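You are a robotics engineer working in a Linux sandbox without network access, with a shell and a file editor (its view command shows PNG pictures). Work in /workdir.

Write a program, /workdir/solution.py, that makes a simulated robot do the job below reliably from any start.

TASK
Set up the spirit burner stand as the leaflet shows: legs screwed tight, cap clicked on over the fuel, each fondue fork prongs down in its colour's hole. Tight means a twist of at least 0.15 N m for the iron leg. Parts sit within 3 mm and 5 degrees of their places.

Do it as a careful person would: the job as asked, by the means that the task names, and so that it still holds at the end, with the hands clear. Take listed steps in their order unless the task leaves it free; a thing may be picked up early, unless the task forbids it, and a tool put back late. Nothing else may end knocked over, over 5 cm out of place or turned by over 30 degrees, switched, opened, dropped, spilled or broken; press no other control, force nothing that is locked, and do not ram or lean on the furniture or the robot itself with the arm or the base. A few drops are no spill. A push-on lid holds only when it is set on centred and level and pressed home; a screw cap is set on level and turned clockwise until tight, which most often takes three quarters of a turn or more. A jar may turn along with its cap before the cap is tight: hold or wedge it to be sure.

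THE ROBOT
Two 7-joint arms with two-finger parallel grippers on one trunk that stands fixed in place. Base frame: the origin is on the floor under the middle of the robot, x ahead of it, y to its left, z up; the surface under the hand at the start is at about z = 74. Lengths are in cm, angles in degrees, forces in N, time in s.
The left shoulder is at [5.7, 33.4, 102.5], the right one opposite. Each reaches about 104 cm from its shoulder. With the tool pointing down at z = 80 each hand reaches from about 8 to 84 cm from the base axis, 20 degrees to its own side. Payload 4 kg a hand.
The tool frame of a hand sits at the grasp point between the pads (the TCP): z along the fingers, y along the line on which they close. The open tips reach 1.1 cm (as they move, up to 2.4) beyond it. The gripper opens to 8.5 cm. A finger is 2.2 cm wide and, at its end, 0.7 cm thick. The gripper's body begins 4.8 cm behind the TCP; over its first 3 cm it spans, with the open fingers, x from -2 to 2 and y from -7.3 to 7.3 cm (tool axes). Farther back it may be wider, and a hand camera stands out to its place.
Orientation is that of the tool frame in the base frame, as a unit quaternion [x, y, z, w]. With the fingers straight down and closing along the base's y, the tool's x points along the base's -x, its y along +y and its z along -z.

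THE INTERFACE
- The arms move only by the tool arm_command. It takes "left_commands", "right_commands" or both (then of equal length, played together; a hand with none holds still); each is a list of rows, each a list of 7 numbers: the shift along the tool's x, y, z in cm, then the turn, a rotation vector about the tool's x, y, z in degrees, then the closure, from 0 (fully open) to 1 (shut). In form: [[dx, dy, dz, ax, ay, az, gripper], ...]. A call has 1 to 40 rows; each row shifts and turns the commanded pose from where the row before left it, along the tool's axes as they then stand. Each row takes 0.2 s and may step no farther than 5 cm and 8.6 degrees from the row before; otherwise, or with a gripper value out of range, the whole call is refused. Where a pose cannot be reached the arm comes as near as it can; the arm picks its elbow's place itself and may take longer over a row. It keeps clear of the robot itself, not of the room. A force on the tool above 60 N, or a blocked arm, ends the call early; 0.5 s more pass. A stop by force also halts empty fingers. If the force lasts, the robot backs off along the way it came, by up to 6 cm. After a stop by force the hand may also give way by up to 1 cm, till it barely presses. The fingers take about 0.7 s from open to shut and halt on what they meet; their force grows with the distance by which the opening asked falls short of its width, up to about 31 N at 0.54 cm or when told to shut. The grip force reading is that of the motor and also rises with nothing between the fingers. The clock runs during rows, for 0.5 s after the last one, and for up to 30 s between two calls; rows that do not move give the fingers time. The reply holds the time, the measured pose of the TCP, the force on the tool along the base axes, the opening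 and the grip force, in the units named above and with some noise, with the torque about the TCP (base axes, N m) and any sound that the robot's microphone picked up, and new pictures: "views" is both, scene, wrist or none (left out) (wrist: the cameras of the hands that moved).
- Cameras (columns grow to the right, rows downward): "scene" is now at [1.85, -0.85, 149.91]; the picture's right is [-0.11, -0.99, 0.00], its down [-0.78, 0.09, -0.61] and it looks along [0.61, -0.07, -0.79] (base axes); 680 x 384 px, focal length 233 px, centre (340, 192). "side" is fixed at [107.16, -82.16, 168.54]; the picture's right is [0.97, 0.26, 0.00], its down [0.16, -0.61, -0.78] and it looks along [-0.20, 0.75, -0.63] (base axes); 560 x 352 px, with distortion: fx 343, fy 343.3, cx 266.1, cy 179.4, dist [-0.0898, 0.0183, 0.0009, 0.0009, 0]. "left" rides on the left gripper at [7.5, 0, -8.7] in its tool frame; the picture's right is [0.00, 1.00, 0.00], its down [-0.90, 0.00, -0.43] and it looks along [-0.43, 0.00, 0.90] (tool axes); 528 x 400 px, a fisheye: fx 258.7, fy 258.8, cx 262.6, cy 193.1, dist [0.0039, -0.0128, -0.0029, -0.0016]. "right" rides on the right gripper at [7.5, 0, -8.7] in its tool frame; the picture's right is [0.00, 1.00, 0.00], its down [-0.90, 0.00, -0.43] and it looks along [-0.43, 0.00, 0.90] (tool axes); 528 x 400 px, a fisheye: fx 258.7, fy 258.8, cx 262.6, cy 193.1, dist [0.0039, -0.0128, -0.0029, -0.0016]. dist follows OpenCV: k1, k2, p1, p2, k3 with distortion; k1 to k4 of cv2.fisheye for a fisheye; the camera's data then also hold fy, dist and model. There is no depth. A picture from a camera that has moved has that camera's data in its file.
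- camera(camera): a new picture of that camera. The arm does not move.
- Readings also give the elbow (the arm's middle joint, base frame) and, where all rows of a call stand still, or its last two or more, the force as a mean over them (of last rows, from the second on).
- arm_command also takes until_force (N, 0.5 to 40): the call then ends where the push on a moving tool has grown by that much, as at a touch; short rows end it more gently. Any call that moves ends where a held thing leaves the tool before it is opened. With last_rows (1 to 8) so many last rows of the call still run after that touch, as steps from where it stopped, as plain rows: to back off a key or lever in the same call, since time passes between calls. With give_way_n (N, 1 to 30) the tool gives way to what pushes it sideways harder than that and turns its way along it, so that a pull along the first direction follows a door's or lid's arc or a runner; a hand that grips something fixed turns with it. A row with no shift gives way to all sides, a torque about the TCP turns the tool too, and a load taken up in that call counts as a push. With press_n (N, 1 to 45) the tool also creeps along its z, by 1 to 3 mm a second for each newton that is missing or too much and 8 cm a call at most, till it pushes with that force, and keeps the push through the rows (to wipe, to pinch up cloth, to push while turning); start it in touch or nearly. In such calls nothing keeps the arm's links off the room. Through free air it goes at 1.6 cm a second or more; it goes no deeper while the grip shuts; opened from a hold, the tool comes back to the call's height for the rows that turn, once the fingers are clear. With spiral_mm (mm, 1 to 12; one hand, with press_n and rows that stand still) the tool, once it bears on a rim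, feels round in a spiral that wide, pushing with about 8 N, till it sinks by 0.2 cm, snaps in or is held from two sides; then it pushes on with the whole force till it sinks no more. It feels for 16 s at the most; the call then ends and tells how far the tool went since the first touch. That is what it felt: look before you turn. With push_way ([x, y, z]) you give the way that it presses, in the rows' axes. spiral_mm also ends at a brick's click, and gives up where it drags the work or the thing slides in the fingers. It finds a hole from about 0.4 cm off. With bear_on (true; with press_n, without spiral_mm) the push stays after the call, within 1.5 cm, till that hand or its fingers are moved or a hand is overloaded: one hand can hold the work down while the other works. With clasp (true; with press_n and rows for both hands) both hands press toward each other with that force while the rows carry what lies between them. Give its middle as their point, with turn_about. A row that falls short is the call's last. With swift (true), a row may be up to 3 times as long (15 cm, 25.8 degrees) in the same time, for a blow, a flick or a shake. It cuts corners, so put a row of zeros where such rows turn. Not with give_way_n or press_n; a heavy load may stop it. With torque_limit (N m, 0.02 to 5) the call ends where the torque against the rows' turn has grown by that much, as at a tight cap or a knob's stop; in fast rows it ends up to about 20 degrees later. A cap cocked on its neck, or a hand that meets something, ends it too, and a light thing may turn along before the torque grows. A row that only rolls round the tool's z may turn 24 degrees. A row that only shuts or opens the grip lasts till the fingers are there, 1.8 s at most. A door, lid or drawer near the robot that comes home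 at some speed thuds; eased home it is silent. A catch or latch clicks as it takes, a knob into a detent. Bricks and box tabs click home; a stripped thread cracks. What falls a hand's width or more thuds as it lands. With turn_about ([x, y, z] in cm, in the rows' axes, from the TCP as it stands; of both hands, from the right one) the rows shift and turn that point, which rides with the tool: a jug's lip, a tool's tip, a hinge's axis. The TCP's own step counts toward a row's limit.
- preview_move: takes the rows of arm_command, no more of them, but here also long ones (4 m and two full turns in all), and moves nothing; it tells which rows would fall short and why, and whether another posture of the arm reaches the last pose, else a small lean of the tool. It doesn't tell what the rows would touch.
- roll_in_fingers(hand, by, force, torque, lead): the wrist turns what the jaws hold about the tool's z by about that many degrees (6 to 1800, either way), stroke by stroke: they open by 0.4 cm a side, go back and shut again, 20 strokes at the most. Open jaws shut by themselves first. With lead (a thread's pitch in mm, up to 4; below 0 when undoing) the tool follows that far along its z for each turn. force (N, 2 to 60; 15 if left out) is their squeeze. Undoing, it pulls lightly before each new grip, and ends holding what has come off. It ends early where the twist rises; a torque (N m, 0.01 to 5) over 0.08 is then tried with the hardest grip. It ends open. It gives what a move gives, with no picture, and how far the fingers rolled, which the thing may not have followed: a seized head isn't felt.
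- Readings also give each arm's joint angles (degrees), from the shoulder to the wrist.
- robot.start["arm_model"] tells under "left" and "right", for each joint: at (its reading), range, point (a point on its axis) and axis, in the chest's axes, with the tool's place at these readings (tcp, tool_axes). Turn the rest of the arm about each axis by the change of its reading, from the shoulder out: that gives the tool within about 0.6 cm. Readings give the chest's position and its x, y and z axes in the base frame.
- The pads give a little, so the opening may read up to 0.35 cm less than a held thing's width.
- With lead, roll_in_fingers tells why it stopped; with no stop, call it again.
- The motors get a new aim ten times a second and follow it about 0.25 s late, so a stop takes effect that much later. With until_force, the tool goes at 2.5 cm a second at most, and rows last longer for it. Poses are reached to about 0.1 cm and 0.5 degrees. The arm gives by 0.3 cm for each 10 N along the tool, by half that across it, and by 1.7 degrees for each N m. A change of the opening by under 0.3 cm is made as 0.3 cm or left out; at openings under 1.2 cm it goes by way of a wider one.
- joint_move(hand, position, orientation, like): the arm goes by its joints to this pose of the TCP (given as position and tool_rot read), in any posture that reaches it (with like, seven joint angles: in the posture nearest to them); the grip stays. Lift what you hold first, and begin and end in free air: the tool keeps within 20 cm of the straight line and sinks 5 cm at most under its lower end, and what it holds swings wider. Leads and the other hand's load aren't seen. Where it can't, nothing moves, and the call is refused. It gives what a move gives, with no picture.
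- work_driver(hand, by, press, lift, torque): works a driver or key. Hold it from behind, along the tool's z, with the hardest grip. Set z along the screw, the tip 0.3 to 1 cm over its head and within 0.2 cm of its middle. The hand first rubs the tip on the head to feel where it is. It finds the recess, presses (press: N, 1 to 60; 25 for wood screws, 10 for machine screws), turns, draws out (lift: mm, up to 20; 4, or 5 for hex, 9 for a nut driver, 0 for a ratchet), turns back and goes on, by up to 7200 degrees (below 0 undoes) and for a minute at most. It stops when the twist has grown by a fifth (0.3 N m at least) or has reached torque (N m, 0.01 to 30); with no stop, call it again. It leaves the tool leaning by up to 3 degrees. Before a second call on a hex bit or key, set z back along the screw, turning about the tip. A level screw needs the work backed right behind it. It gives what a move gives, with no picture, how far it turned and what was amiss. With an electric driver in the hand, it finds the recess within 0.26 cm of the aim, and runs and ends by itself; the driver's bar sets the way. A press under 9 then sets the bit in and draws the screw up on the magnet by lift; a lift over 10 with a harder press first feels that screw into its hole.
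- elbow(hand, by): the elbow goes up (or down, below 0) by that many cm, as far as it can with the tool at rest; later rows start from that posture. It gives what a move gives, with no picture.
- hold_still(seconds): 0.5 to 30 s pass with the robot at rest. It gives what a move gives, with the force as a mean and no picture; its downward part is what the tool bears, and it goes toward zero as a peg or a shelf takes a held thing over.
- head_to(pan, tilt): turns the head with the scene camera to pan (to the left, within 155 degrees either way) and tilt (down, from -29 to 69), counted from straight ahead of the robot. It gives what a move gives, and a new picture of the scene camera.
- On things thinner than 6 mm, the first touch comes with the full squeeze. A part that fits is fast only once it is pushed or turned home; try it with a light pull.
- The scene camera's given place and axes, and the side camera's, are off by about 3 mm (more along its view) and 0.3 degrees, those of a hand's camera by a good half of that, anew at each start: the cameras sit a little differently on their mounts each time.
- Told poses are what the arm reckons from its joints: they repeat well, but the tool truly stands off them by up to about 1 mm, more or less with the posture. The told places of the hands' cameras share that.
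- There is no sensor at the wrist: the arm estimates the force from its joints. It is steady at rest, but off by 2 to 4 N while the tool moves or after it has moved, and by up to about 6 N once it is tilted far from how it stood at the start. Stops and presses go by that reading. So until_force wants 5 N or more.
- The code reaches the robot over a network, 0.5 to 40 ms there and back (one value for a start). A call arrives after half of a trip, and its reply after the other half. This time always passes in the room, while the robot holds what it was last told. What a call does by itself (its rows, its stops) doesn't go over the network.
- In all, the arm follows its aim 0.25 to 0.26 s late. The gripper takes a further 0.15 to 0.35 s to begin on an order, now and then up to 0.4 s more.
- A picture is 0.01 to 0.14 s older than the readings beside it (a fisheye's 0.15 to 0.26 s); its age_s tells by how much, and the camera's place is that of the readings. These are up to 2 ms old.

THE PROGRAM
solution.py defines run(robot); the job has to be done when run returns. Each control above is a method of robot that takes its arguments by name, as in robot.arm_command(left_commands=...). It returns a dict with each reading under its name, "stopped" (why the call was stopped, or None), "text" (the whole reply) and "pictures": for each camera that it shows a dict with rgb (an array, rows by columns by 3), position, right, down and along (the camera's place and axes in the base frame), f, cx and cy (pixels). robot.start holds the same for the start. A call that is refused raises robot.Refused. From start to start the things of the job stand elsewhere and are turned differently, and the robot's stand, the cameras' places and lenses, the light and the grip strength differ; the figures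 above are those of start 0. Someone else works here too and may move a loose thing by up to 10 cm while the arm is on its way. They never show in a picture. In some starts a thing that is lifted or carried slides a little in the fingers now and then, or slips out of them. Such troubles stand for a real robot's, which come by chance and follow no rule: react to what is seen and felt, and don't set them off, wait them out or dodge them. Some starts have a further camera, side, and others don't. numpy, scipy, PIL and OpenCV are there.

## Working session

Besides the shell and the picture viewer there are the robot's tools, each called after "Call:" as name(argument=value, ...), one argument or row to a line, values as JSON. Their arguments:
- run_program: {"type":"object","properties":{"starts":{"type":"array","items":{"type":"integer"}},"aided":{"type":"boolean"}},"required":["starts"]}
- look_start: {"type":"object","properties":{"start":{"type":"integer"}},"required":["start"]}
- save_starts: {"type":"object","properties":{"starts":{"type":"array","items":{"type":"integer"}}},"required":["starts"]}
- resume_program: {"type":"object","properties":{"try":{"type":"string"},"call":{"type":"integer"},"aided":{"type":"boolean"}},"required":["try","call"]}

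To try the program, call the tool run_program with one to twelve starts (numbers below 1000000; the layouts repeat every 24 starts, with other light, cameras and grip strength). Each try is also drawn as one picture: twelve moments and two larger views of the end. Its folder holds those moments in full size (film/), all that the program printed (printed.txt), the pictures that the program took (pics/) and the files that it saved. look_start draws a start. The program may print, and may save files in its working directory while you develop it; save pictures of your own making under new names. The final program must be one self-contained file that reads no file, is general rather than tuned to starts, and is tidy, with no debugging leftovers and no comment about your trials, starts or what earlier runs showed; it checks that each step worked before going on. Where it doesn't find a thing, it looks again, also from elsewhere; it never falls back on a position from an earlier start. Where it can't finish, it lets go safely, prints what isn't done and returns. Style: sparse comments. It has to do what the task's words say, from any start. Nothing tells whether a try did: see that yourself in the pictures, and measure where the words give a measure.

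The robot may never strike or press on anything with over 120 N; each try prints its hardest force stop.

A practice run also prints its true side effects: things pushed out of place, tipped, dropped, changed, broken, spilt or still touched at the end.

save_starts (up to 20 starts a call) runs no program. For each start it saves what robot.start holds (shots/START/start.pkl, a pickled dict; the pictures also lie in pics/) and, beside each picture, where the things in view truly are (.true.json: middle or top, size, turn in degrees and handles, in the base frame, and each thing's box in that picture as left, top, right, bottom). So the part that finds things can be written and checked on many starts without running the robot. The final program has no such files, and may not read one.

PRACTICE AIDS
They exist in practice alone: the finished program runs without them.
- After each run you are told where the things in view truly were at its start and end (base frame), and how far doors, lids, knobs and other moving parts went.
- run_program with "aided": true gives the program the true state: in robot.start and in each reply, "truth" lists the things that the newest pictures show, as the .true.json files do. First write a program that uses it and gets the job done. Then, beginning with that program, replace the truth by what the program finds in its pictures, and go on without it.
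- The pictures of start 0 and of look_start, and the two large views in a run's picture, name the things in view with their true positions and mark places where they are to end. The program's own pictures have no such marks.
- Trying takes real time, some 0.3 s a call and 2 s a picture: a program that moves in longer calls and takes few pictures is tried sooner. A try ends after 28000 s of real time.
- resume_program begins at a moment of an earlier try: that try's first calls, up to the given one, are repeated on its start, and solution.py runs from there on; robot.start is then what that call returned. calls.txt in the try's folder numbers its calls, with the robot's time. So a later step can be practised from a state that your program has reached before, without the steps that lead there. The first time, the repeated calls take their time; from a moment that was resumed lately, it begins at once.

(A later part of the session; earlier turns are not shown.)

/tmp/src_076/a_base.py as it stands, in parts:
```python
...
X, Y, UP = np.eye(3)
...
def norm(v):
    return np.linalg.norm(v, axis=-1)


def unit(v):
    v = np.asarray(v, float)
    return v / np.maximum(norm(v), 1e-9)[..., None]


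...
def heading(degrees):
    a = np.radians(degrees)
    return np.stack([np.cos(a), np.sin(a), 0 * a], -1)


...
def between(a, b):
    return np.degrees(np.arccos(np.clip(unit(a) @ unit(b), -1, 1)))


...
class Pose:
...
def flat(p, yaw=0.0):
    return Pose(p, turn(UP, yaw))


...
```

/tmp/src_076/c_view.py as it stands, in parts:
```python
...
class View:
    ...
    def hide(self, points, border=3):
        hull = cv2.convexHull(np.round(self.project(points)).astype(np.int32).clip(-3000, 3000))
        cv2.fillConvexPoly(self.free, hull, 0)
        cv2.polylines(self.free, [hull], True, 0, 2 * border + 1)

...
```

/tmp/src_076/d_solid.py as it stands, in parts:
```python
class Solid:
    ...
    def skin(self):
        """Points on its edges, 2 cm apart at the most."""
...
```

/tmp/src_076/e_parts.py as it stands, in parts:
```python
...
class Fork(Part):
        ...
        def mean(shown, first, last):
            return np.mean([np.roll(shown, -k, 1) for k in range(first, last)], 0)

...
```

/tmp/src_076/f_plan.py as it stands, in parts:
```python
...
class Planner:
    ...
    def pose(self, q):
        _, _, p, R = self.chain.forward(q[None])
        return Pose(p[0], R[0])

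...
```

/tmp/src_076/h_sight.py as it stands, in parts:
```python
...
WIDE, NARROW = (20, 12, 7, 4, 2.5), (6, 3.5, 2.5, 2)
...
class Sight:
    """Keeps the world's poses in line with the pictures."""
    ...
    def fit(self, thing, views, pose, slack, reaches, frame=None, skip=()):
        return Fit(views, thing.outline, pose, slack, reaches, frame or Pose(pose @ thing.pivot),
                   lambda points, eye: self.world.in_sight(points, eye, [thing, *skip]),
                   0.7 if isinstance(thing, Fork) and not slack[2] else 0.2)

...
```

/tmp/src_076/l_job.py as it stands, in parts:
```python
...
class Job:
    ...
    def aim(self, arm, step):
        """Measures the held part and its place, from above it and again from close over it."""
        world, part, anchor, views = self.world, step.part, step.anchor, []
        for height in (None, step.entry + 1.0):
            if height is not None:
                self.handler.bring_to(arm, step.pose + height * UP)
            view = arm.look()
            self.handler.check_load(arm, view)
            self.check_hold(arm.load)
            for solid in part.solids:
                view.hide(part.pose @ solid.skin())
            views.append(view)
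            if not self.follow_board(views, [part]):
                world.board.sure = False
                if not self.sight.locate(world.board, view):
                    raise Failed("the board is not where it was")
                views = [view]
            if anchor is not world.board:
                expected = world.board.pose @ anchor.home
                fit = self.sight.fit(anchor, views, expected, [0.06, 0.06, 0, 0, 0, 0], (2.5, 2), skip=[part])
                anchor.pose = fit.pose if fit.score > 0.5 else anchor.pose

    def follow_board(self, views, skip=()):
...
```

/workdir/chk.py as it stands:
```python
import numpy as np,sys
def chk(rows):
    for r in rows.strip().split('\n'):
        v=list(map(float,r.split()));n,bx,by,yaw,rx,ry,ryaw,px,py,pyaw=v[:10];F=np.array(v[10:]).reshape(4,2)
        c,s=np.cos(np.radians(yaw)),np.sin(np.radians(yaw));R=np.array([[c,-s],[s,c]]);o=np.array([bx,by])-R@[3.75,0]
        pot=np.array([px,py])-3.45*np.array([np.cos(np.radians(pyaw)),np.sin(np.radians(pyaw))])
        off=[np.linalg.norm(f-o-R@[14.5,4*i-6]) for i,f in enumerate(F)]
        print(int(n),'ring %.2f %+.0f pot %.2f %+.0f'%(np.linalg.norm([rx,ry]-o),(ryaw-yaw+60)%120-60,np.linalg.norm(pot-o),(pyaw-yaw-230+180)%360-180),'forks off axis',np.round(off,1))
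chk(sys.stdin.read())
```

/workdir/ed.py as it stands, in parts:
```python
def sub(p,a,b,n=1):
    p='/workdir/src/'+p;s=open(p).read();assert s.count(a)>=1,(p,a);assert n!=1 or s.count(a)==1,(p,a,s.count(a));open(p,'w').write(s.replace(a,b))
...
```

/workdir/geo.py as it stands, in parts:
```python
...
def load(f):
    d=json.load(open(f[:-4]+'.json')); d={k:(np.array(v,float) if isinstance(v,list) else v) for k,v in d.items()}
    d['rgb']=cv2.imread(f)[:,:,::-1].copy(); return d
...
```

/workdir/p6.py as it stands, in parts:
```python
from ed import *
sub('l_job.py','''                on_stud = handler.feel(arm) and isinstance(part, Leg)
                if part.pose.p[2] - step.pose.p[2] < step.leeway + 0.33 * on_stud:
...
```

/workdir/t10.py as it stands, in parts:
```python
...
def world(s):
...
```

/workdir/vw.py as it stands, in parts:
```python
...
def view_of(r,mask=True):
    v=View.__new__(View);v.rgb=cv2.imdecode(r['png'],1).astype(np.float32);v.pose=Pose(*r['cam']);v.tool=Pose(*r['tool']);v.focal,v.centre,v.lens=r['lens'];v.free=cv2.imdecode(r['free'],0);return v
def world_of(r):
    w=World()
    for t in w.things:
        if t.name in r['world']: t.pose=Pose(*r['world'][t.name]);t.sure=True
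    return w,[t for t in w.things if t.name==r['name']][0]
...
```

```bash
cd /workdir && cat > t134.py <<'EOF'
from vw import *
import vw
np.set_printoptions(precision=3,suppress=True,linewidth=170)
D=pickle.load(open('/tmp/pots.pkl','rb'))
def tru(r):
    t={x['name']:x for x in r['truth']}
    if not {'small caquelon','fondue board','pot ring'}<=set(t): return None
    P,B=t['small caquelon'],t['fondue board']
    return np.array(P['centre'])-3.49*heading(P['yaw'])-3.4*UP,np.array(B['centre'])-3.76*heading(B['yaw'])-3.5*UP,np.array(t['pot ring']['centre'])
out=[]
for o in D:
    r=o['two'][1];T=Pose(*r['tool']);a=tru(r);b=tru(o['after'])
    if a is None or b is None or norm((b[0]-b[1])[:2])>0.6: continue
    P=Pose(*r['pose']);L=o['last'];B=Pose(*L['world']['board']);G=Pose(*L['pose'])
    if norm(P.p-a[0])>0.5 or L['name']!='pot ring': continue
    w,pot=world_of(r);s=Sight(w);w.ring.pose=G
    vs=[]
    for q in o['two']:
        v=view_of(q)
        for solid in pot.solids: v.hide(Pose(*q['pose'])@solid.skin())
        vs.append(v)
    x=unit(T.R[:,0]*[1,1,0]);u=unit((T.p-P.p)*[1,1,0]);x=unit(np.cross(UP,u)*np.sign(np.cross(UP,u)@x));F=np.c_[x,u,UP]
    e=dict(run=o['run'],F=F,P=P.p,tP=a[0],tB=a[1],tG=a[2],end=b,B=B.p,G=G.p,pre=Pose(*o['firsts'][0]['world']['board']).p,preG=Pose(*o['firsts'][0]['world']['pot ring']).p,tilt=between(T.z,-UP))
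    for name,sl in dict(B0=[.3,.3,0,0,0,1],Bz=[.3,.3,.3,0,0,1],Bzt=[.3,.3,.3,.3,.3,1]).items():
        f=s.fit(w.board,vs,B,sl,(10,*NARROW),skip=[pot]);e[name]=f.pose.p;e[name+'s']=(f.score,f.count)
    G0=flat(B.p+10.5*UP,G.yaw)
    for name,sl in dict(G2=[.25,.25,0,0,0,0],Gz=[.25,.25,.2,0,0,0]).items():
        f=s.fit(w.ring,vs,G0,sl,(3.5,2.5,2),skip=[pot]);e[name]=f.pose.p;e[name+'s']=(f.score,f.count)
    v=view_of(r)
    for name,sl in dict(P1=[.2,.2,.2,2,.5,1],P2=[.2,.2,0,0.3,.3,1]).items():
        f=s.fit(pot,[v],P,sl,NARROW);e[name]=f.pose.p
    out.append(e)
pickle.dump(out,open('/tmp/pots2.pkl','wb'))
def st(label,f):
    A=np.array([f(e)@e['F'] for e in out]);print('%14s'%label,'mean',A.mean(0),'std',A.std(0))
print(len(out),np.median([e['B0s'] for e in out],0),np.median([e['G2s'] for e in out],0))
for k in 'B pre B0 Bz Bzt'.split(): st(k,lambda e:e[k]-e['tB'])
for k in 'G preG G2 Gz'.split(): st(k,lambda e:e[k]-e['tG'])
for k in 'P P1 P2'.split(): st(k,lambda e:e[k]-e['tP'])
for p in 'P P1'.split():
    for k in 'B pre B0 Bz Bzt G G2 Gz'.split():
        st(p+'-'+k+' vsB',lambda e:(e[p]-e[k]-e['tP']+e['tB'])*[1,1,0]);st('      vsG',lambda e:(e[p]-e[k]-e['tP']+e['tG'])*[1,1,0])
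EOF
time python t134.py
```

```text
54 [ 0.93 73.  ] [ 0.995 63.5  ]
             B mean [ 0.124  0.006 -0.   ] std [0.085 0.087 0.   ]
           pre mean [ 0.01 -0.02 -0.  ] std [0.089 0.088 0.   ]
            B0 mean [ 0.125  0.003 -0.   ] std [0.085 0.089 0.   ]
            Bz mean [ 0.121  0.011 -0.078] std [0.084 0.082 0.07 ]
           Bzt mean [ 0.122  0.012 -0.08 ] std [0.084 0.082 0.067]
             G mean [ 0.061 -0.051 -0.8  ] std [0.093 0.072 0.   ]
          preG mean [ 0.017 -0.028 -0.8  ] std [0.067 0.081 0.   ]
            G2 mean [-0.025 -0.083 -0.8  ] std [0.071 0.071 0.   ]
            Gz mean [-0.028 -0.084 -0.771] std [0.07  0.071 0.05 ]
             P mean [ 0.005 -0.031 -0.043] std [0.069 0.066 0.067]
            P1 mean [ 0.005 -0.033 -0.045] std [0.071 0.069 0.068]
            P2 mean [ 0.005 -0.03  -0.043] std [0.07  0.066 0.067]
       P-B vsB mean [-0.12  -0.036  0.   ] std [0.072 0.071 0.   ]
           vsG mean [-0.126 -0.028  0.   ] std [0.07  0.072 0.   ]
     P-pre vsB mean [-0.006 -0.011  0.   ] std [0.096 0.074 0.   ]
           vsG mean [-0.013 -0.002  0.   ] std [0.081 0.066 0.   ]
      P-B0 vsB mean [-0.12  -0.034  0.   ] std [0.073 0.072 0.   ]
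           vsG mean [-0.127 -0.026  0.   ] std [0.071 0.072 0.   ]
      P-Bz vsB mean [-0.117 -0.042  0.   ] std [0.071 0.066 0.   ]
           vsG mean [-0.123 -0.034  0.   ] std [0.073 0.064 0.   ]
     P-Bzt vsB mean [-0.118 -0.043  0.   ] std [0.072 0.065 0.   ]
           vsG mean [-0.124 -0.035  0.   ] std [0.073 0.064 0.   ]
       P-G vsB mean [-0.05   0.012  0.   ] std [0.089 0.074 0.   ]
           vsG mean [-0.057  0.02   0.   ] std [0.087 0.067 0.   ]
      P-G2 vsB mean [0.036 0.045 0.   ] std [0.094 0.075 0.   ]
           vsG mean [0.03  0.053 0.   ] std [0.064 0.057 0.   ]
      P-Gz vsB mean [0.039 0.045 0.   ] std [0.092 0.075 0.   ]
           vsG mean [0.032 0.053 0.   ] std [0.062 0.056 0.   ]
      P1-B vsB mean [-0.12  -0.038  0.   ] std [0.074 0.069 0.   ]
           vsG mean [-0.126 -0.03   0.   ] std [0.071 0.069 0.   ]
    P1-pre vsB mean [-0.006 -0.013  0.   ] std [0.098 0.075 0.   ]
           vsG mean [-0.013 -0.005  0.   ] std [0.083 0.067 0.   ]
     P1-B0 vsB mean [-0.121 -0.036  0.   ] std [0.074 0.07  0.   ]
           vsG mean [-0.127 -0.028  0.   ] std [0.073 0.069 0.   ]
     P1-Bz vsB mean [-0.117 -0.044  0.   ] std [0.072 0.064 0.   ]
           vsG mean [-0.123 -0.036  0.   ] std [0.074 0.061 0.   ]
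    P1-Bzt vsB mean [-0.118 -0.045  0.   ] std [0.073 0.064 0.   ]
           vsG mean [-0.124 -0.037  0.   ] std [0.074 0.061 0.   ]
      P1-G vsB mean [-0.05  0.01  0.  ] std [0.089 0.073 0.   ]
           vsG mean [-0.057  0.018  0.   ] std [0.087 0.066 0.   ]
     P1-G2 vsB mean [0.036 0.043 0.   ] std [0.096 0.074 0.   ]
           vsG mean [0.03  0.051 0.   ] std [0.066 0.055 0.   ]
     P1-Gz vsB mean [0.039 0.043 0.   ] std [0.093 0.074 0.   ]
           vsG mean [0.032 0.051 0.   ] std [0.065 0.054 0.   ]
real	0m23.267s
user	0m23.341s
sys	0m0.092s
```

```bash
cd /workdir && cat > t135.py <<'EOF'
from vw import *
np.set_printoptions(precision=3,suppress=True,linewidth=170)
out=pickle.load(open('/tmp/pots2.pkl','rb'))
for label,aim in [('now',lambda e:e['G'])]+[('k%.1f'%k,(lambda e,k=k:k*e['G2']+(1-k)*e['B'])) for k in (0.5,0.6,0.7,0.8,1.0)]+[('3way',lambda e:0.6*e['G2']+0.2*e['B']+0.2*e['pre'])]:
    s=label
    for ref in (1,2):
        A=np.array([((e['end'][0]-e['end'][ref]+aim(e)-e['G'])@e['F'])[:2] for e in out]);n=np.sort(norm(A))[::-1]
        s+='  | %s mean %s std %s rms %.3f top %s'%(' BG'[ref],A.mean(0),A.std(0),np.sqrt((n**2).mean()),np.round(n[:4],2))
    print(s)
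print(np.sort([e['G2s'][0] for e in out])[:8],np.sort([e['G2s'][1] for e in out])[:8],np.sort([norm((e['G2']-e['B'])[:2]) for e in out])[-8:])
EOF
python t135.py
```

```text
now  | B mean [ 0.038 -0.018] std [0.108 0.1  ] rms 0.153 top [0.32 0.28 0.26 0.25]  | G mean [ 0.046 -0.026] std [0.097 0.087] rms 0.141 top [0.3  0.28 0.27 0.25]
k0.5  | B mean [ 0.029 -0.011] std [0.093 0.099] rms 0.139 top [0.29 0.28 0.27 0.25]  | G mean [ 0.038 -0.018] std [0.066 0.084] rms 0.115 top [0.27 0.22 0.19 0.19]
k0.6  | B mean [ 0.014 -0.019] std [0.095 0.1  ] rms 0.139 top [0.29 0.29 0.27 0.24]  | G mean [ 0.022 -0.027] std [0.065 0.084] rms 0.112 top [0.28 0.22 0.2  0.2 ]
k0.7  | B mean [-0.002 -0.027] std [0.097 0.101] rms 0.142 top [0.31 0.3  0.28 0.24]  | G mean [ 0.007 -0.035] std [0.065 0.084] rms 0.112 top [0.29 0.22 0.21 0.21]
k0.8  | B mean [-0.017 -0.035] std [0.099 0.103] rms 0.148 top [0.32 0.31 0.28 0.25]  | G mean [-0.009 -0.043] std [0.065 0.085] rms 0.115 top [0.3  0.23 0.22 0.22]
k1.0  | B mean [-0.049 -0.051] std [0.106 0.106] rms 0.166 top [0.35 0.34 0.3  0.29]  | G mean [-0.04  -0.059] std [0.069 0.086] rms 0.132 top [0.32 0.26 0.25 0.24]
3way  | B mean [-0.009 -0.024] std [0.096 0.099] rms 0.140 top [0.3  0.29 0.29 0.25]  | G mean [-0.    -0.032] std [0.063 0.082] rms 0.108 top [0.28 0.22 0.22 0.21]
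[0.704 0.743 0.764 0.788 0.788 0.806 0.883 0.885] [41 41 42 47 56 56 57 57] [0.26  0.267 0.278 0.278 0.286 0.304 0.319 0.403]
```

```bash
cd /workdir && python - <<'EOF'
from ed import *
sub('l_job.py','''                expected = world.board.pose @ anchor.home
                fit = self.sight.fit(anchor, views, expected, [0.06, 0.06, 0, 0, 0, 0], (2.5, 2), skip=[part])
                anchor.pose = fit.pose if fit.score > 0.5 else anchor.pose
''','''                self.follow_anchor(anchor, views, [part])

    def follow_anchor(self, anchor, views, skip):
        """Corrects the cup's or ring's pose; the ring, little of which shows, is weighed against the board."""
        expected = self.world.board.pose @ anchor.home
        give, reaches, trust = (0.25, (3.5, 2.5, 2), 0.6) if anchor is self.world.ring else (0.06, (2.5, 2), 1.0)
        fit = self.sight.fit(anchor, views, expected, [give, give, 0, 0, 0, 0], reaches, skip=skip)
        if fit.score > 0.5:
            anchor.pose = expected + trust * (fit.pose.p - expected.p)
''')
EOF
cat src/*.py > solution.py; python -c "import solution"; awk 'length>120' solution.py; md5sum solution.py; grep -n "def __add__" -A3 solution.py; grep -n "def put" -A10 solution.py | head -16
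```

```text
f6d0f68cd2541d3157bb8a83e0546ac1  solution.py
71:    def __add__(self, shift):
72-        return Pose(self.p + shift, self.R)
73-
74-    def inverse(self):
1235:    def put(self, thing, pose):
1236-        """Sets a thing's pose; the fitted parts go along with the board."""
1237-        thing.pose = pose
1238-        if thing.home is not None:
1239-            thing.home = self.board.pose.inverse() @ pose
1240-        for part in self.parts:
1241-            if thing is self.board and part.home is not None:
1242-                part.pose = pose @ part.home
1243-
1244-    def on_table(self, points, margin):
1245-        """Whether each set of points lies that far within the table's edges."""
--
2039:    def puts(self, arm, part, goal, hold, grips, near):
2040-        """The cost of setting the part down in each pose by each grip, and the posture above it."""
2041-        jaws = low = hand_spheres(min(hold.width + part.play, hold.gape))
2042-        if goal.twirl:
```

Call:
run_program(
  starts=[308,309,310,311,312,313,314,315,316,317,318,319],
)

```text
start 308: the program ran to its end; ended at 1526 s after 824 calls; force stops 0; side effects: none; picture: runs/077_start308/film.png
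truly, at the start (base frame, cm): fondue board middle [53.6, -7.4, 77.5], turned -41.0 degrees; burner cup middle [73.7, -49.6, 75.2], turned -74.0 degrees; fuel tin middle [71.9, -42.0, 75.4], turned 114.0 degrees; pot ring middle [61.5, 35.0, 74.7], turned -112.0 degrees; small caquelon middle [85.5, 29.9, 77.4], turned 86.0 degrees; red dipping fork middle [55.1, -29.1, 76.1], turned -89.0 degrees; yellow dipping fork middle [55.1, -33.3, 76.1], turned -89.0 degrees; green dipping fork middle [55.2, -37.5, 76.1], turned -89.0 degrees; blue dipping fork middle [55.2, -41.7, 76.1], turned -89.0 degrees; iron leg middle [56.6, 17.3, 75.3], turned 142.0 degrees; iron leg middle [42.7, 20.1, 75.3], turned 105.0 degrees; iron leg middle [69.6, 19.7, 75.3], turned 162.0 degrees; burner cap middle [75.9, -31.6, 75.1], turned -129.0 degrees; fork rest middle [53.2, -35.4, 75.0], turned -89.0 degrees
truly, at the end (base frame, cm): fondue board middle [53.5, -7.4, 77.5], turned -41.0 degrees; burner cup middle [50.7, -4.9, 77.2], turned -27.0 degrees; fuel tin middle [50.7, -5.0, 77.8], turned 164.0 degrees; pot ring middle [50.6, -4.9, 85.3], turned -161.0 degrees; small caquelon middle [47.2, -5.5, 88.9], turned -172.0 degrees; red dipping fork middle [58.3, -18.9, 87.0], turned 94.0 degrees; yellow dipping fork middle [60.1, -16.6, 87.0], turned -11.0 degrees; green dipping fork middle [63.4, -13.3, 87.0], turned 48.0 degrees; blue dipping fork middle [65.9, -10.5, 87.0], turned 33.0 degrees; iron leg middle [44.4, -3.7, 80.7], turned 79.0 degrees; iron leg middle [54.9, -0.1, 80.7], turned 79.0 degrees; iron leg middle [52.8, -11.0, 80.7], turned 80.0 degrees; burner cap middle [50.7, -4.9, 78.5], turned -97.0 degrees; fork rest middle [53.2, -35.4, 75.0], turned -89.0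 degrees
174 s: the fuel tin is not where it was

start 309: the program ran to its end; ended at 1591 s after 876 calls; force stops 0; side effects: none; picture: runs/077_start309/film.png
truly, at the start (base frame, cm): fondue board middle [54.8, -5.7, 77.5], turned 172.0 degrees; burner cup middle [81.1, -11.9, 75.2], turned 136.0 degrees; fuel tin middle [83.7, -32.5, 75.4], turned -163.0 degrees; pot ring middle [54.0, 41.5, 74.7], turned -31.0 degrees; small caquelon middle [83.2, 36.3, 77.4], turned -102.0 degrees; red dipping fork middle [68.2, -22.9, 76.1], turned -90.0 degrees; yellow dipping fork middle [68.2, -27.1, 76.1], turned -90.0 degrees; green dipping fork middle [68.2, -31.3, 76.1], turned -90.0 degrees; blue dipping fork middle [68.2, -35.5, 76.1], turned -90.0 degrees; iron leg middle [62.0, 17.1, 75.3], turned 161.0 degrees; iron leg middle [44.9, 16.7, 75.3], turned 170.0 degrees; iron leg middle [75.2, 14.3, 75.3], turned -107.0 degrees; burner cap middle [60.3, -46.5, 75.1], turned -41.0 degrees; fork rest middle [66.2, -29.2, 75.0], turned -90.0 degrees
truly, at the end (base frame, cm): fondue board middle [54.7, -5.8, 77.5], turned 172.0 degrees; burner cup middle [58.5, -6.4, 77.2], turned -124.0 degrees; fuel tin middle [58.4, -6.3, 77.8], turned -52.0 degrees; pot ring middle [58.5, -6.3, 85.3], turned 52.0 degrees; small caquelon middle [61.1, -3.8, 88.9], turned 43.0 degrees; red dipping fork middle [45.3, 1.9, 87.0], turned 128.0 degrees; yellow dipping fork middle [44.8, -2.0, 87.0], turned 127.0 degrees; green dipping fork middle [43.3, -5.9, 87.0], turned -143.0 degrees; blue dipping fork middle [43.0, -9.8, 87.0], turned -158.0 degrees; iron leg middle [53.3, -2.4, 80.7], turned 162.0 degrees; iron leg middle [64.3, -3.9,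 80.7], turned 133.0 degrees; iron leg middle [57.5, -12.7, 80.7], turned 140.0 degrees; burner cap middle [58.5, -6.4, 78.5], turned -11.0 degrees
206 s: the burner cap has moved
1355 s: the green fork does not go into its place

start 310: the program ran to its end; ended at 1468 s after 768 calls; force stops 0; side effects: none; picture: runs/077_start310/film.png
truly, at the start (base frame, cm): fondue board middle [59.9, 4.0, 77.5], turned 89.0 degrees; burner cup middle [76.8, 17.6, 75.2], turned -137.0 degrees; fuel tin middle [76.6, -3.9, 75.4], turned 41.0 degrees; pot ring middle [61.4, 38.8, 74.7], turned -86.0 degrees; small caquelon middle [85.4, 44.6, 77.4], turned 123.0 degrees; red dipping fork middle [54.3, -19.4, 76.1], turned -112.0 degrees; yellow dipping fork middle [52.7, -23.3, 76.1], turned -112.0 degrees; green dipping fork middle [51.1, -27.1, 76.1], turned -112.0 degrees; blue dipping fork middle [49.5, -31.0, 76.1], turned -112.0 degrees; iron leg middle [38.0, 19.5, 75.3], turned -150.0 degrees; iron leg middle [65.4, 24.0, 75.3], turned 173.0 degrees; iron leg middle [42.3, 7.9, 75.3], turned 116.0 degrees; burner cap middle [75.4, -38.4, 75.1], turned -9.0 degrees; fork rest middle [50.0, -24.4, 75.0], turned -112.0 degrees
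truly, at the end (base frame, cm): fondue board middle [59.8, 4.0, 77.5], turned 89.0 degrees; burner cup middle [59.8, 0.3, 77.2], turned -143.0 degrees; fuel tin middle [59.8, 0.4, 77.8], turned 101.0 degrees; pot ring middle [59.7, 0.3, 85.3], turned -151.0 degrees; small caquelon middle [62.4, -2.0, 88.9], turned -42.0 degrees; red dipping fork middle [66.5, 14.9, 87.0], turned 118.0 degrees; yellow dipping fork middle [62.5, 15.0, 87.0], turned 119.0 degrees; green dipping fork middle [58.4, 15.2, 87.0], turned 134.0 degrees; blue dipping fork middle [54.4, 15.3, 87.0], turned 135.0 degrees; iron leg middle [53.4, 0.4, 80.7], turned -118.0 degrees; iron leg middle [63.1, 5.8, 80.7], turned 136.0 degrees; burner cap middle [59.8, 0.3, 78.5], turned 34.0 degrees

start 311: the program ran to its end; ended at 1697 s after 907 calls; force stops 0; side effects: none; picture: runs/077_start311/film.png
truly, at the start (base frame, cm): fondue board middle [61.6, 0.1, 77.5], turned -93.0 degrees; burner cup middle [90.8, -27.5, 75.2], turned -111.0 degrees; fuel tin middle [78.9, 3.8, 75.4], turned -11.0 degrees; pot ring middle [54.9, 41.3, 74.7], turned 47.0 degrees; small caquelon middle [80.9, 43.4, 77.4], turned -50.0 degrees; red dipping fork middle [64.8, -20.8, 76.1], turned -84.0 degrees; yellow dipping fork middle [65.2, -24.9, 76.1], turned -84.0 degrees; green dipping fork middle [65.6, -29.1, 76.1], turned -84.0 degrees; blue dipping fork middle [66.0, -33.3, 76.1], turned -84.0 degrees; iron leg middle [75.6, 19.5, 75.3], turned 86.0 degrees; iron leg middle [61.0, 25.3, 75.3], turned 159.0 degrees; iron leg middle [47.1, -1.3, 75.3], turned 98.0 degrees; burner cap middle [58.5, -43.6, 75.1], turned -58.0 degrees; fork rest middle [63.4, -27.2, 75.0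], turned -84.0 degrees
truly, at the end (base frame, cm): fondue board middle [61.6, 0.2, 77.5], turned -93.0 degrees; burner cup middle [61.8, 4.0, 77.2], turned -19.0 degrees; fuel tin middle [61.8, 3.9, 77.8], turned 16.0 degrees; pot ring middle [61.7, 3.9, 85.3], turned -93.0 degrees; small caquelon middle [59.1, 6.1, 88.9], turned 137.0 degrees; red dipping fork middle [55.5, -10.0, 87.0], turned 117.0 degrees; yellow dipping fork middle [58.8, -11.0, 87.0], turned -19.0 degrees; green dipping fork middle [63.0, -11.1, 87.0], turned -3.0 degrees; blue dipping fork middle [67.0, -10.3, 87.0], turned 177.0 degrees; iron leg middle [68.2, 3.6, 80.7], turned 87.0 degrees; iron leg middle [58.3, -1.5, 80.7], turned 88.0 degrees; iron leg middle [58.9, 9.6, 80.7], turned 75.0 degrees; burner cap middle [61.8, 4.0, 78.5], turned -30.0 degrees
315 s: the burner cap has moved
1605 s: the caquelon is not seen in its place

start 312: the program ran to its end; ended at 1697 s after 919 calls; force stops 0; side effects: none; picture: runs/077_start312/film.png
truly, at the start (base frame, cm): fondue board middle [65.8, 8.7, 77.5], turned -96.0 degrees; burner cup middle [77.0, -15.5, 75.2], turned -16.0 degrees; fuel tin middle [90.0, -22.5, 75.4], turned 110.0 degrees; pot ring middle [46.1, 37.5, 74.7], turned -126.0 degrees; small caquelon middle [80.3, 46.0, 77.4], turned -80.0 degrees; red dipping fork middle [58.4, -13.8, 76.1], turned -99.0 degrees; yellow dipping fork middle [57.7, -17.9, 76.1], turned -99.0 degrees; green dipping fork middle [57.0, -22.1, 76.1], turned -99.0 degrees; blue dipping fork middle [56.4, -26.2, 76.1], turned -99.0 degrees; iron leg middle [39.8, 18.7, 75.3], turned 48.0 degrees; iron leg middle [51.1, 5.3, 75.3], turned -99.0 degrees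; iron leg middle [83.4, 14.3, 75.3], turned 69.0 degrees; burner cap middle [71.7, -33.8, 75.1], turned 92.0 degrees; fork rest middle [55.4, -19.7, 75.0], turned -99.0 degrees
truly, at the end (base frame, cm): fondue board middle [64.9, 10.3, 77.5], turned -96.0 degrees; burner cup middle [65.3, 14.2, 77.2], turned -5.0 degrees; fuel tin middle [65.3, 14.3, 77.8], turned 153.0 degrees; pot ring middle [65.3, 14.1, 85.3], turned -96.0 degrees; small caquelon middle [63.0, 16.6, 88.9], turned 134.0 degrees; red dipping fork middle [58.4, 0.5, 87.0], turned 114.0 degrees; yellow dipping fork middle [62.4, -0.4, 87.0], turned -21.0 degrees; green dipping fork middle [65.6, -1.1, 87.0], turned -21.0 degrees; blue dipping fork middle [69.9, -1.6, 87.0], turned 9.0 degrees; iron leg middle [71.6, 13.4, 80.7], turned 68.0 degrees; iron leg middle [62.7, 19.9, 80.7], turned -132.0 degrees; iron leg middle [61.5, 8.9, 80.7], turned 108.0 degrees; burner cap middle [65.3, 14.2, 78.5], turned 146.0 degrees
355 s: the burner cap is not where it was

start 313: the program ran to its end; ended at 1847 s after 1027 calls; force stops 0; side effects: none; picture: runs/077_start313/film.png
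truly, at the start (base frame, cm): fondue board middle [58.1, -3.5, 77.5], turned -175.0 degrees; burner cup middle [50.7, 19.5, 75.2], turned 121.0 degrees; fuel tin middle [51.6, 28.1, 75.4], turned -75.0 degrees; pot ring middle [71.3, -48.2, 74.7], turned 60.0 degrees; small caquelon middle [40.2, -45.2, 77.4], turned -90.0 degrees; red dipping fork middle [68.8, 16.6, 76.1], turned 88.0 degrees; yellow dipping fork middle [68.9, 20.8, 76.1], turned 88.0 degrees; green dipping fork middle [69.1, 25.0, 76.1], turned 88.0 degrees; blue dipping fork middle [69.3, 29.2, 76.1], turned 88.0 degrees; iron leg middle [80.1, -8.3, 75.3], turned -12.0 degrees; iron leg middle [73.1, -30.0, 75.3], turned -171.0 degrees; iron leg middle [54.1, -51.4, 75.3], turned -11.0 degrees; burner cap middle [39.9, 30.8, 75.1], turned 67.0 degrees; leaflet middle [31.1, -9.5, 87.3], turned 90.0 degrees; fork rest middle [71.0, 22.9, 75.0], turned 88.0 degrees
truly, at the end (base frame, cm): fondue board middle [57.8, -3.3, 77.5], turned -175.0 degrees; burner cup middle [61.6, -3.0, 77.2], turned 111.0 degrees; fuel tin middle [61.6, -3.0, 77.8], turned -100.0 degrees; pot ring middle [61.5, -3.0, 85.3], turned 65.0 degrees; small caquelon middle [63.5, -0.2, 88.9], turned 55.0 degrees; red dipping fork middle [46.3, 1.2, 87.0], turned -25.0 degrees; yellow dipping fork middle [47.5, -1.9, 87.0], turned 126.0 degrees; green dipping fork middle [47.9, -5.8, 87.0], turned 125.0 degrees; blue dipping fork middle [48.3, -10.4, 87.0], turned 65.0 degrees; iron leg middle [55.7, -0.3, 80.7], turned -80.0 degrees; iron leg middle [66.8, 0.7, 80.7], turned -91.0 degrees; iron leg middle [62.1, -9.3, 80.7], turned -83.0 degrees; burner cap middle [61.6, -3.0, 78.5], turned 35.0 degrees
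192 s: the fuel tin has moved
571 s: the leg 2 slipped out of the fingers
1502 s: the green fork slipped out of the fingers

start 314: the program ran to its end; ended at 1903 s after 1061 calls; force stops 0; side effects: none; picture: runs/077_start314/film.png
truly, at the start (base frame, cm): fondue board middle [63.4, -2.4, 77.5], turned 91.0 degrees; burner cup middle [47.5, 2.5, 75.2], turned 8.0 degrees; fuel tin middle [44.1, 24.4, 75.4], turned -71.0 degrees; pot ring middle [76.3, -35.3, 74.7], turned 75.0 degrees; small caquelon middle [50.1, -42.6, 77.4], turned 84.0 degrees; red dipping fork middle [68.5, 18.2, 76.1], turned 73.0 degrees; yellow dipping fork middle [69.7, 22.2, 76.1], turned 73.0 degrees; green dipping fork middle [70.9, 26.2, 76.1], turned 73.0 degrees; blue dipping fork middle [72.2, 30.2, 76.1], turned 73.0 degrees; iron leg middle [78.1, -2.0, 75.3], turned -111.0 degrees; iron leg middle [82.0, -17.3, 75.3], turned -144.0 degrees; iron leg middle [69.1, -21.6, 75.3], turned 144.0 degrees; burner cap middle [57.2, 41.7, 75.1], turned -89.0 degrees; leaflet middle [32.6, -3.0, 87.3], turned 90.0 degrees; fork rest middle [72.2, 23.6, 75.0], turned 73.0 degrees
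truly, at the end (base frame, cm): fondue board middle [63.3, -2.6, 77.5], turned 90.0 degrees; burner cup middle [63.4, -6.4, 77.2], turned 173.0 degrees; fuel tin middle [63.4, -6.4, 77.8], turned -102.0 degrees; pot ring middle [63.3, -6.3, 85.3], turned 90.0 degrees; small caquelon middle [65.9, -8.7, 88.9], turned -40.0 degrees; red dipping fork middle [69.5, 7.6, 87.0], turned 15.0 degrees; yellow dipping fork middle [65.9, 8.5, 87.0], turned 119.0 degrees; green dipping fork middle [61.9, 8.5, 87.0], turned 119.0 degrees; blue dipping fork middle [57.7, 8.5, 87.0], turned 120.0 degrees; iron leg middle [57.0, -6.3, 80.7], turned -71.0 degrees; iron leg middle [66.6, -11.8, 80.7], turned -117.0 degrees; iron leg middle [66.5, -0.8, 80.7], turned -111.0 degrees; burner cap middle [63.4, -6.4, 78.5], turned -119.0 degrees
144 s: the board is not where it was

start 315: the program ran to its end; ended at 1497 s after 810 calls; force stops 0; side effects: none; picture: runs/077_start315/film.png
truly, at the start (base frame, cm): fondue board middle [56.3, 2.9, 77.5], turned 8.0 degrees; burner cup middle [78.4, -37.2, 75.2], turned 92.0 degrees; fuel tin middle [79.6, -16.5, 75.4], turned 102.0 degrees; pot ring middle [58.3, 41.0, 74.7], turned -94.0 degrees; small caquelon middle [81.6, 40.7, 77.4], turned -45.0 degrees; red dipping fork middle [53.4, -14.6, 76.1], turned -81.0 degrees; yellow dipping fork middle [54.0, -18.8, 76.1], turned -81.0 degrees; green dipping fork middle [54.7, -22.9, 76.1], turned -81.0 degrees; blue dipping fork middle [55.4, -27.1, 76.1], turned -81.0 degrees; iron leg middle [45.1, 19.1, 75.3], turned 104.0 degrees; iron leg middle [38.7, 22.7, 75.3], turned -70.0 degrees; iron leg middle [57.3, 21.3, 75.3], turned 48.0 degrees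; burner cap middle [58.7, -43.9, 75.1], turned -179.0 degrees; fork rest middle [52.4, -21.2, 75.0], turned -81.0 degrees
truly, at the end (base frame, cm): fondue board middle [56.2, 2.9, 77.5], turned 7.0 degrees; burner cup middle [52.5, 2.4, 77.2], turned 174.0 degrees; fuel tin middle [52.6, 2.5, 77.8], turned 63.0 degrees; pot ring middle [52.5, 2.5, 85.3], turned -113.0 degrees; small caquelon middle [50.5, -0.5, 88.9], turned -123.0 degrees; red dipping fork middle [68.1, -1.3, 87.0], turned 127.0 degrees; yellow dipping fork middle [67.5, 1.8, 87.0], turned 37.0 degrees; green dipping fork middle [66.9, 5.9, 87.0], turned 37.0 degrees; blue dipping fork middle [65.9, 9.9, 87.0], turned -22.0 degrees; iron leg middle [51.6, 8.8, 80.7], turned -81.0 degrees; iron leg middle [58.4, 0.0, 80.7], turned 57.0 degrees; iron leg middle [47.4, -1.4, 80.7], turned 41.0 degrees; burner cap middle [52.5, 2.4, 78.5], turned -142.0 degrees
153 s: the fuel tin has moved

start 316: the program ran to its end; ended at 1607 s after 845 calls; force stops 0; side effects: none; picture: runs/077_start316/film.png
truly, at the start (base frame, cm): fondue board middle [59.6, 3.6, 77.5], turned 99.0 degrees; burner cup middle [55.0, -43.0, 75.2], turned -16.0 degrees; fuel tin middle [76.5, -41.8, 75.4], turned -121.0 degrees; pot ring middle [42.6, 35.4, 74.7], turned -13.0 degrees; small caquelon middle [75.9, 34.2, 77.4], turned -88.0 degrees; red dipping fork middle [61.9, -17.4, 76.1], turned -83.0 degrees; yellow dipping fork middle [62.4, -21.6, 76.1], turned -83.0 degrees; green dipping fork middle [62.9, -25.8, 76.1], turned -83.0 degrees; blue dipping fork middle [63.4, -29.9, 76.1], turned -83.0 degrees; iron leg middle [31.8, 8.0, 75.3], turned 48.0 degrees; iron leg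 middle [57.6, 35.7, 75.3], turned -67.0 degrees; iron leg middle [76.9, 13.4, 75.3], turned 9.0 degrees; burner cap middle [82.4, -27.8, 75.1], turned 145.0 degrees; fork rest middle [60.6, -23.9, 75.0], turned -83.0 degrees
truly, at the end (base frame, cm): fondue board middle [59.4, 3.5, 77.5], turned 99.0 degrees; burner cup middle [60.0, -0.2, 77.2], turned 24.0 degrees; fuel tin middle [60.0, -0.3, 77.8], turned -70.0 degrees; pot ring middle [59.9, -0.2, 85.3], turned 99.0 degrees; small caquelon middle [63.0, -2.1, 88.9], turned -31.0 degrees; red dipping fork middle [63.5, 14.4, 87.0], turned -6.0 degrees; yellow dipping fork middle [60.2, 14.8, 87.0], turned 129.0 degrees; green dipping fork middle [56.2, 14.1, 87.0], turned 129.0 degrees; blue dipping fork middle [51.1, 13.3, 87.0], turned 69.0 degrees; iron leg middle [64.0, -5.2, 80.7], turned -111.0 degrees; iron leg middle [53.6, -1.3, 80.7], turned 76.0 degrees; iron leg middle [62.2, 5.7, 80.7], turned -98.0 degrees; burner cap middle [60.0, -0.2, 78.5], turned -130.0 degrees
158 s: the fuel tin has moved

start 317: the program ran to its end; ended at 1907 s after 1106 calls; force stops 0; side effects: none; picture: runs/077_start317/film.png
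truly, at the start (base frame, cm): fondue board middle [70.9, -5.9, 77.5], turned -89.0 degrees; burner cup middle [66.7, 36.8, 75.2], turned -133.0 degrees; fuel tin middle [79.5, 28.2, 75.4], turned -79.0 degrees; pot ring middle [78.7, -38.4, 74.7], turned -8.0 degrees; small caquelon middle [43.7, -42.2, 77.4], turned -139.0 degrees; red dipping fork middle [60.7, 13.1, 76.1], turned 92.0 degrees; yellow dipping fork middle [60.5, 17.3, 76.1], turned 92.0 degrees; green dipping fork middle [60.4, 21.5, 76.1], turned 92.0 degrees; blue dipping fork middle [60.2, 25.7, 76.1], turned 92.0 degrees; iron leg middle [85.9, 10.8, 75.3], turned 60.0 degrees; iron leg middle [52.5, 1.5, 75.3], turned 107.0 degrees; iron leg middle [54.0, -13.4, 75.3], turned -127.0 degrees; burner cap middle [52.7, 35.0, 75.1], turned -125.0 degrees; leaflet middle [36.1, -4.5, 87.3], turned 90.0 degrees; fork rest middle [62.4, 19.4, 75.0], turned 92.0 degrees
truly, at the end (base frame, cm): fondue board middle [61.8, -7.1, 77.5], turned -69.0 degrees; burner cup middle [60.6, -3.6, 77.2], turned -173.0 degrees; fuel tin middle [60.5, -3.6, 77.8], turned -133.0 degrees; pot ring middle [60.4, -3.5, 85.3], turned 51.0 degrees; small caquelon middle [57.0, -2.4, 88.9], turned 161.0 degrees; red dipping fork middle [60.7, -19.3, 87.0], turned 81.0 degrees; yellow dipping fork middle [64.3, -17.9, 87.0], turned -9.0 degrees; green dipping fork middle [67.4, -17.0, 87.0], turned -9.0 degrees; blue dipping fork middle [71.2, -15.6, 87.0], turned 5.0 degrees; iron leg middle [59.5, -9.9, 80.7], turned -70.0 degrees; iron leg middle [66.5, -1.3, 80.7], turned 56.0 degrees; iron leg middle [55.5, 0.5, 80.7], turned -10.0 degrees; burner cap middle [60.6, -3.6, 78.5], turned -149.0 degrees

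start 318: the program ran to its end; ended at 1756 s after 1003 calls; force stops 0; side effects: none; picture: runs/077_start318/film.png
truly, at the start (base frame, cm): fondue board middle [69.5, -4.2, 77.5], turned 90.0 degrees; burner cup middle [52.5, -1.8, 75.2], turned -62.0 degrees; fuel tin middle [74.5, 36.6, 75.4], turned -50.0 degrees; pot ring middle [86.1, -39.9, 74.7], turned -18.0 degrees; small caquelon middle [47.8, -48.2, 77.4], turned -46.0 degrees; red dipping fork middle [65.3, 15.1, 76.1], turned 98.0 degrees; yellow dipping fork middle [64.7, 19.3, 76.1], turned 98.0 degrees; green dipping fork middle [64.1, 23.4, 76.1], turned 98.0 degrees; blue dipping fork middle [63.6, 27.6, 76.1], turned 98.0 degrees; iron leg middle [68.2, -24.1, 75.3], turned -55.0 degrees; iron leg middle [51.5, -13.1, 75.3], turned -127.0 degrees; iron leg middle [88.6, -13.3, 75.3], turned 115.0 degrees; burner cap middle [46.5, 30.6, 75.1], turned 141.0 degrees; leaflet middle [36.1, -4.5, 87.3], turned 90.0 degrees; fork rest middle [66.4, 21.6, 75.0], turned 98.0 degrees
truly, at the end (base frame, cm): fondue board middle [65.9, -10.2, 77.5], turned 87.0 degrees; burner cup middle [65.8, -13.9, 77.2], turned -81.0 degrees; fuel tin middle [65.8, -13.9, 77.8], turned -118.0 degrees; pot ring middle [65.7, -13.8, 85.3], turned 87.0 degrees; small caquelon middle [68.3, -16.2, 88.9], turned -43.0 degrees; red dipping fork middle [72.7, -0.4, 87.0], turned 12.0 degrees; yellow dipping fork middle [69.1, 0.7, 87.0], turned 117.0 degrees; green dipping fork middle [65.1, 0.9, 87.0], turned 117.0 degrees; blue dipping fork middle [61.0, 1.1, 87.0], turned 117.0 degrees; iron leg middle [68.6, -19.6, 80.7], turned 86.0 degrees; iron leg middle [59.3, -13.6, 80.7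], turned -101.0 degrees; iron leg middle [69.2, -8.6, 80.7], turned 112.0 degrees; burner cap middle [65.8, -13.9, 78.5], turned 60.0 degrees

start 319: the program ran to its end; ended at 2060 s after 1205 calls; force stops 0; side effects: none; picture: runs/077_start319/film.png
truly, at the start (base frame, cm): fondue board middle [81.9, -9.1, 77.5], turned -12.0 degrees; burner cup middle [52.9, 8.9, 75.2], turned -4.0 degrees; fuel tin middle [46.2, 12.6, 75.4], turned -13.0 degrees; pot ring middle [66.2, -48.0, 74.7], turned -4.0 degrees; small caquelon middle [47.9, -47.5, 77.4], turned 95.0 degrees; red dipping fork middle [68.9, 8.5, 76.1], turned 83.0 degrees; yellow dipping fork middle [69.4, 12.6, 76.1], turned 83.0 degrees; green dipping fork middle [69.9, 16.8, 76.1], turned 83.0 degrees; blue dipping fork middle [70.5, 21.0, 76.1], turned 83.0 degrees; iron leg middle [58.3, -10.3, 75.3], turned 113.0 degrees; iron leg middle [54.7, -22.5, 75.3], turned 38.0 degrees; iron leg middle [68.3, -32.5, 75.3], turned 13.0 degrees; burner cap middle [50.3, 21.8, 75.1], turned -122.0 degrees; leaflet middle [35.0, -13.4, 87.3], turned 86.0 degrees; fork rest middle [71.6, 14.5, 75.0], turned 83.0 degrees
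truly, at the end (base frame, cm): fondue board middle [68.7, -9.0, 77.5], turned -8.0 degrees; burner cup middle [65.0, -8.5, 77.2], turned -24.0 degrees; fuel tin middle [65.1, -8.6, 77.8], turned -21.0 degrees; pot ring middle [65.0, -8.4, 85.3], turned -8.0 degrees; small caquelon middle [62.3, -10.7, 88.9], turned -139.0 degrees; red dipping fork middle [78.5, -15.8, 87.0], turned 66.0 degrees; yellow dipping fork middle [79.3, -13.2, 87.0], turned 22.0 degrees; green dipping fork middle [79.8, -9.2, 87.0], turned 22.0 degrees; blue dipping fork middle [80.7, -4.9, 87.0], turned 67.0 degrees; iron leg middle [59.0, -10.9, 80.7], turned 45.0 degrees; iron leg middle [65.9, -2.2, 80.7], turned -75.0 degrees; iron leg middle [70.0, -12.5, 80.7], turned 51.0 degrees; burner cap middle [65.0, -8.5, 78.5], turned -146.0 degrees
237 s: the fuel tin is not where it was
639 s: the leg 2 slipped out of the fingers
```

```bash
cd /workdir && cp -r src /tmp/src_077 && cat > /tmp/r77.txt <<'EOF'
308 53.5 -7.4 -41 50.6 -4.9 -161 47.2 -5.5 -172 58.3 -18.9 60.1 -16.6 63.4 -13.3 65.9 -10.5
309 54.7 -5.8 172 58.5 -6.3 52 61.1 -3.8 43 45.3 1.9 44.8 -2.0 43.3 -5.9 43.0 -9.8
310 59.8 4.0 89 59.7 0.3 -151 62.4 -2.0 -42 66.5 14.9 62.5 15.0 58.4 15.2 54.4 15.3
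311 61.6 0.2 -93 61.7 3.9 -93 59.1 6.1 137 55.5 -10.0 58.8 -11.0 63.0 -11.1 67.0 -10.3
312 64.9 10.3 -96 65.3 14.1 -96 63.0 16.6 134 58.4 0.5 62.4 -0.4 65.6 -1.1 69.9 -1.6
313 57.8 -3.3 -175 61.5 -3.0 65 63.5 -0.2 55 46.3 1.2 47.5 -1.9 47.9 -5.8 48.3 -10.4
314 63.3 -2.6 90 63.3 -6.3 90 65.9 -8.7 -40 69.5 7.6 65.9 8.5 61.9 8.5 57.7 8.5
315 56.2 2.9 7 52.5 2.5 -113 50.5 -0.5 -123 68.1 -1.3 67.5 1.8 66.9 5.9 65.9 9.9
316 59.4 3.5 99 59.9 -0.2 99 63.0 -2.1 -31 63.5 14.4 60.2 14.8 56.2 14.1 51.1 13.3
317 61.8 -7.1 -69 60.4 -3.5 51 57.0 -2.4 161 60.7 -19.3 64.3 -17.9 67.4 -17.0 71.2 -15.6
318 65.9 -10.2 87 65.7 -13.8 87 68.3 -16.2 -43 72.7 -0.4 69.1 0.7 65.1 0.9 61.0 1.1
319 68.7 -9.0 -8 65.0 -8.4 -8 62.3 -10.7 -139 78.5 -15.8 79.3 -13.2 79.8 -9.2 80.7 -4.9
EOF
sed -i "s/3.45\*np/3.49*np/; s/pot %.2f %+.0f'%(/pot %.2f (to ring %.2f) %+.0f'%(/; s/np.linalg.norm(pot-o),/np.linalg.norm(pot-o),np.linalg.norm(pot-[rx,ry]),/" chk.py; python chk.py < /tmp/r77.txt; tail -75 runs/077_start311/calls.txt | cut -c1-110 | grep -n "camera\|joint" | head -40; ls runs/077_start311/pics | tail -12
```

```text
308 ring 0.08 +0 pot 0.08 (to ring 0.13) -1 forks off axis [0.6 0.7 0.6 0.7]
309 ring 0.09 +0 pot 0.20 (to ring 0.13) +1 forks off axis [0.5 0.6 0.6 0.5]
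310 ring 0.06 +0 pot 0.11 (to ring 0.11) -1 forks off axis [0.6 0.6 0.6 0.6]
311 ring 0.11 +0 pot 0.27 (to ring 0.19) +0 forks off axis [0.5 0.6 0.5 0.6]
312 ring 0.07 +0 pot 0.15 (to ring 0.12) +0 forks off axis [0.6 0.7 0.5 0.6]
313 ring 0.04 +0 pot 0.09 (to ring 0.06) +0 forks off axis [0.6 0.7 0.8 0.7]
314 ring 0.05 +0 pot 0.13 (to ring 0.17) +0 forks off axis [0.6 0.7 0.7 0.5]
315 ring 0.06 +0 pot 0.08 (to ring 0.12) +0 forks off axis [0.7 0.6 0.4 0.4]
316 ring 0.09 +0 pot 0.10 (to ring 0.15) +0 forks off axis [0.7 0.6 0.5 0.7]
317 ring 0.11 +0 pot 0.17 (to ring 0.11) +0 forks off axis [0.6 0.5 0.6 0.6]
318 ring 0.14 +0 pot 0.13 (to ring 0.05) +0 forks off axis [0.7 0.7 0.7 0.6]
319 ring 0.08 +0 pot 0.09 (to ring 0.07) -1 forks off axis [0.6 0.8 0.7 0.6]
1:833 1569.8 s joint_move
3:835 1570.9 s camera
4:836 1573.2 s joint_move
5:837 1575.2 s joint_move
6:838 1577.8 s joint_move
7:839 1581.7 s joint_move
8:840 1585.6 s joint_move
9:841 1591.6 s joint_move
11:843 1592.7 s camera
12:844 1599.0 s joint_move
13:845 1604.2 s joint_move
15:847 1605.3 s camera
18:850 1611.2 s joint_move
19:851 1613.2 s joint_move
20:852 1616.0 s joint_move
22:854 1617.0 s camera
23:855 1619.7 s joint_move
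24:856 1622.8 s joint_move
25:857 1624.5 s joint_move
26:858 1625.9 s joint_move
28:860 1627.0 s camera
29:861 1630.0 s joint_move
30:862 1632.6 s joint_move
31:863 1635.6 s joint_move
32:864 1639.4 s joint_move
33:865 1642.1 s joint_move
35:867 1643.2 s camera
37:869 1648.5 s joint_move
39:871 1649.5 s camera
42:874 1653.2 s camera
45:877 1657.2 s camera
53:885 1665.8 s camera
54:886 1667.1 s joint_move
56:888 1668.2 s camera
59:891 1671.7 s camera
69:901 1683.1 s camera
71:903 1687.4 s joint_move
73:905 1688.5 s camera
74:906 1694.6 s joint_move
75:907 1697.2 s joint_move
933_right.json
933_right.png
941_right.json
941_right.png
944_right.json
944_right.png
947_right.json
947_right.png
957_right.json
957_right.png
961_right.json
961_right.png
```

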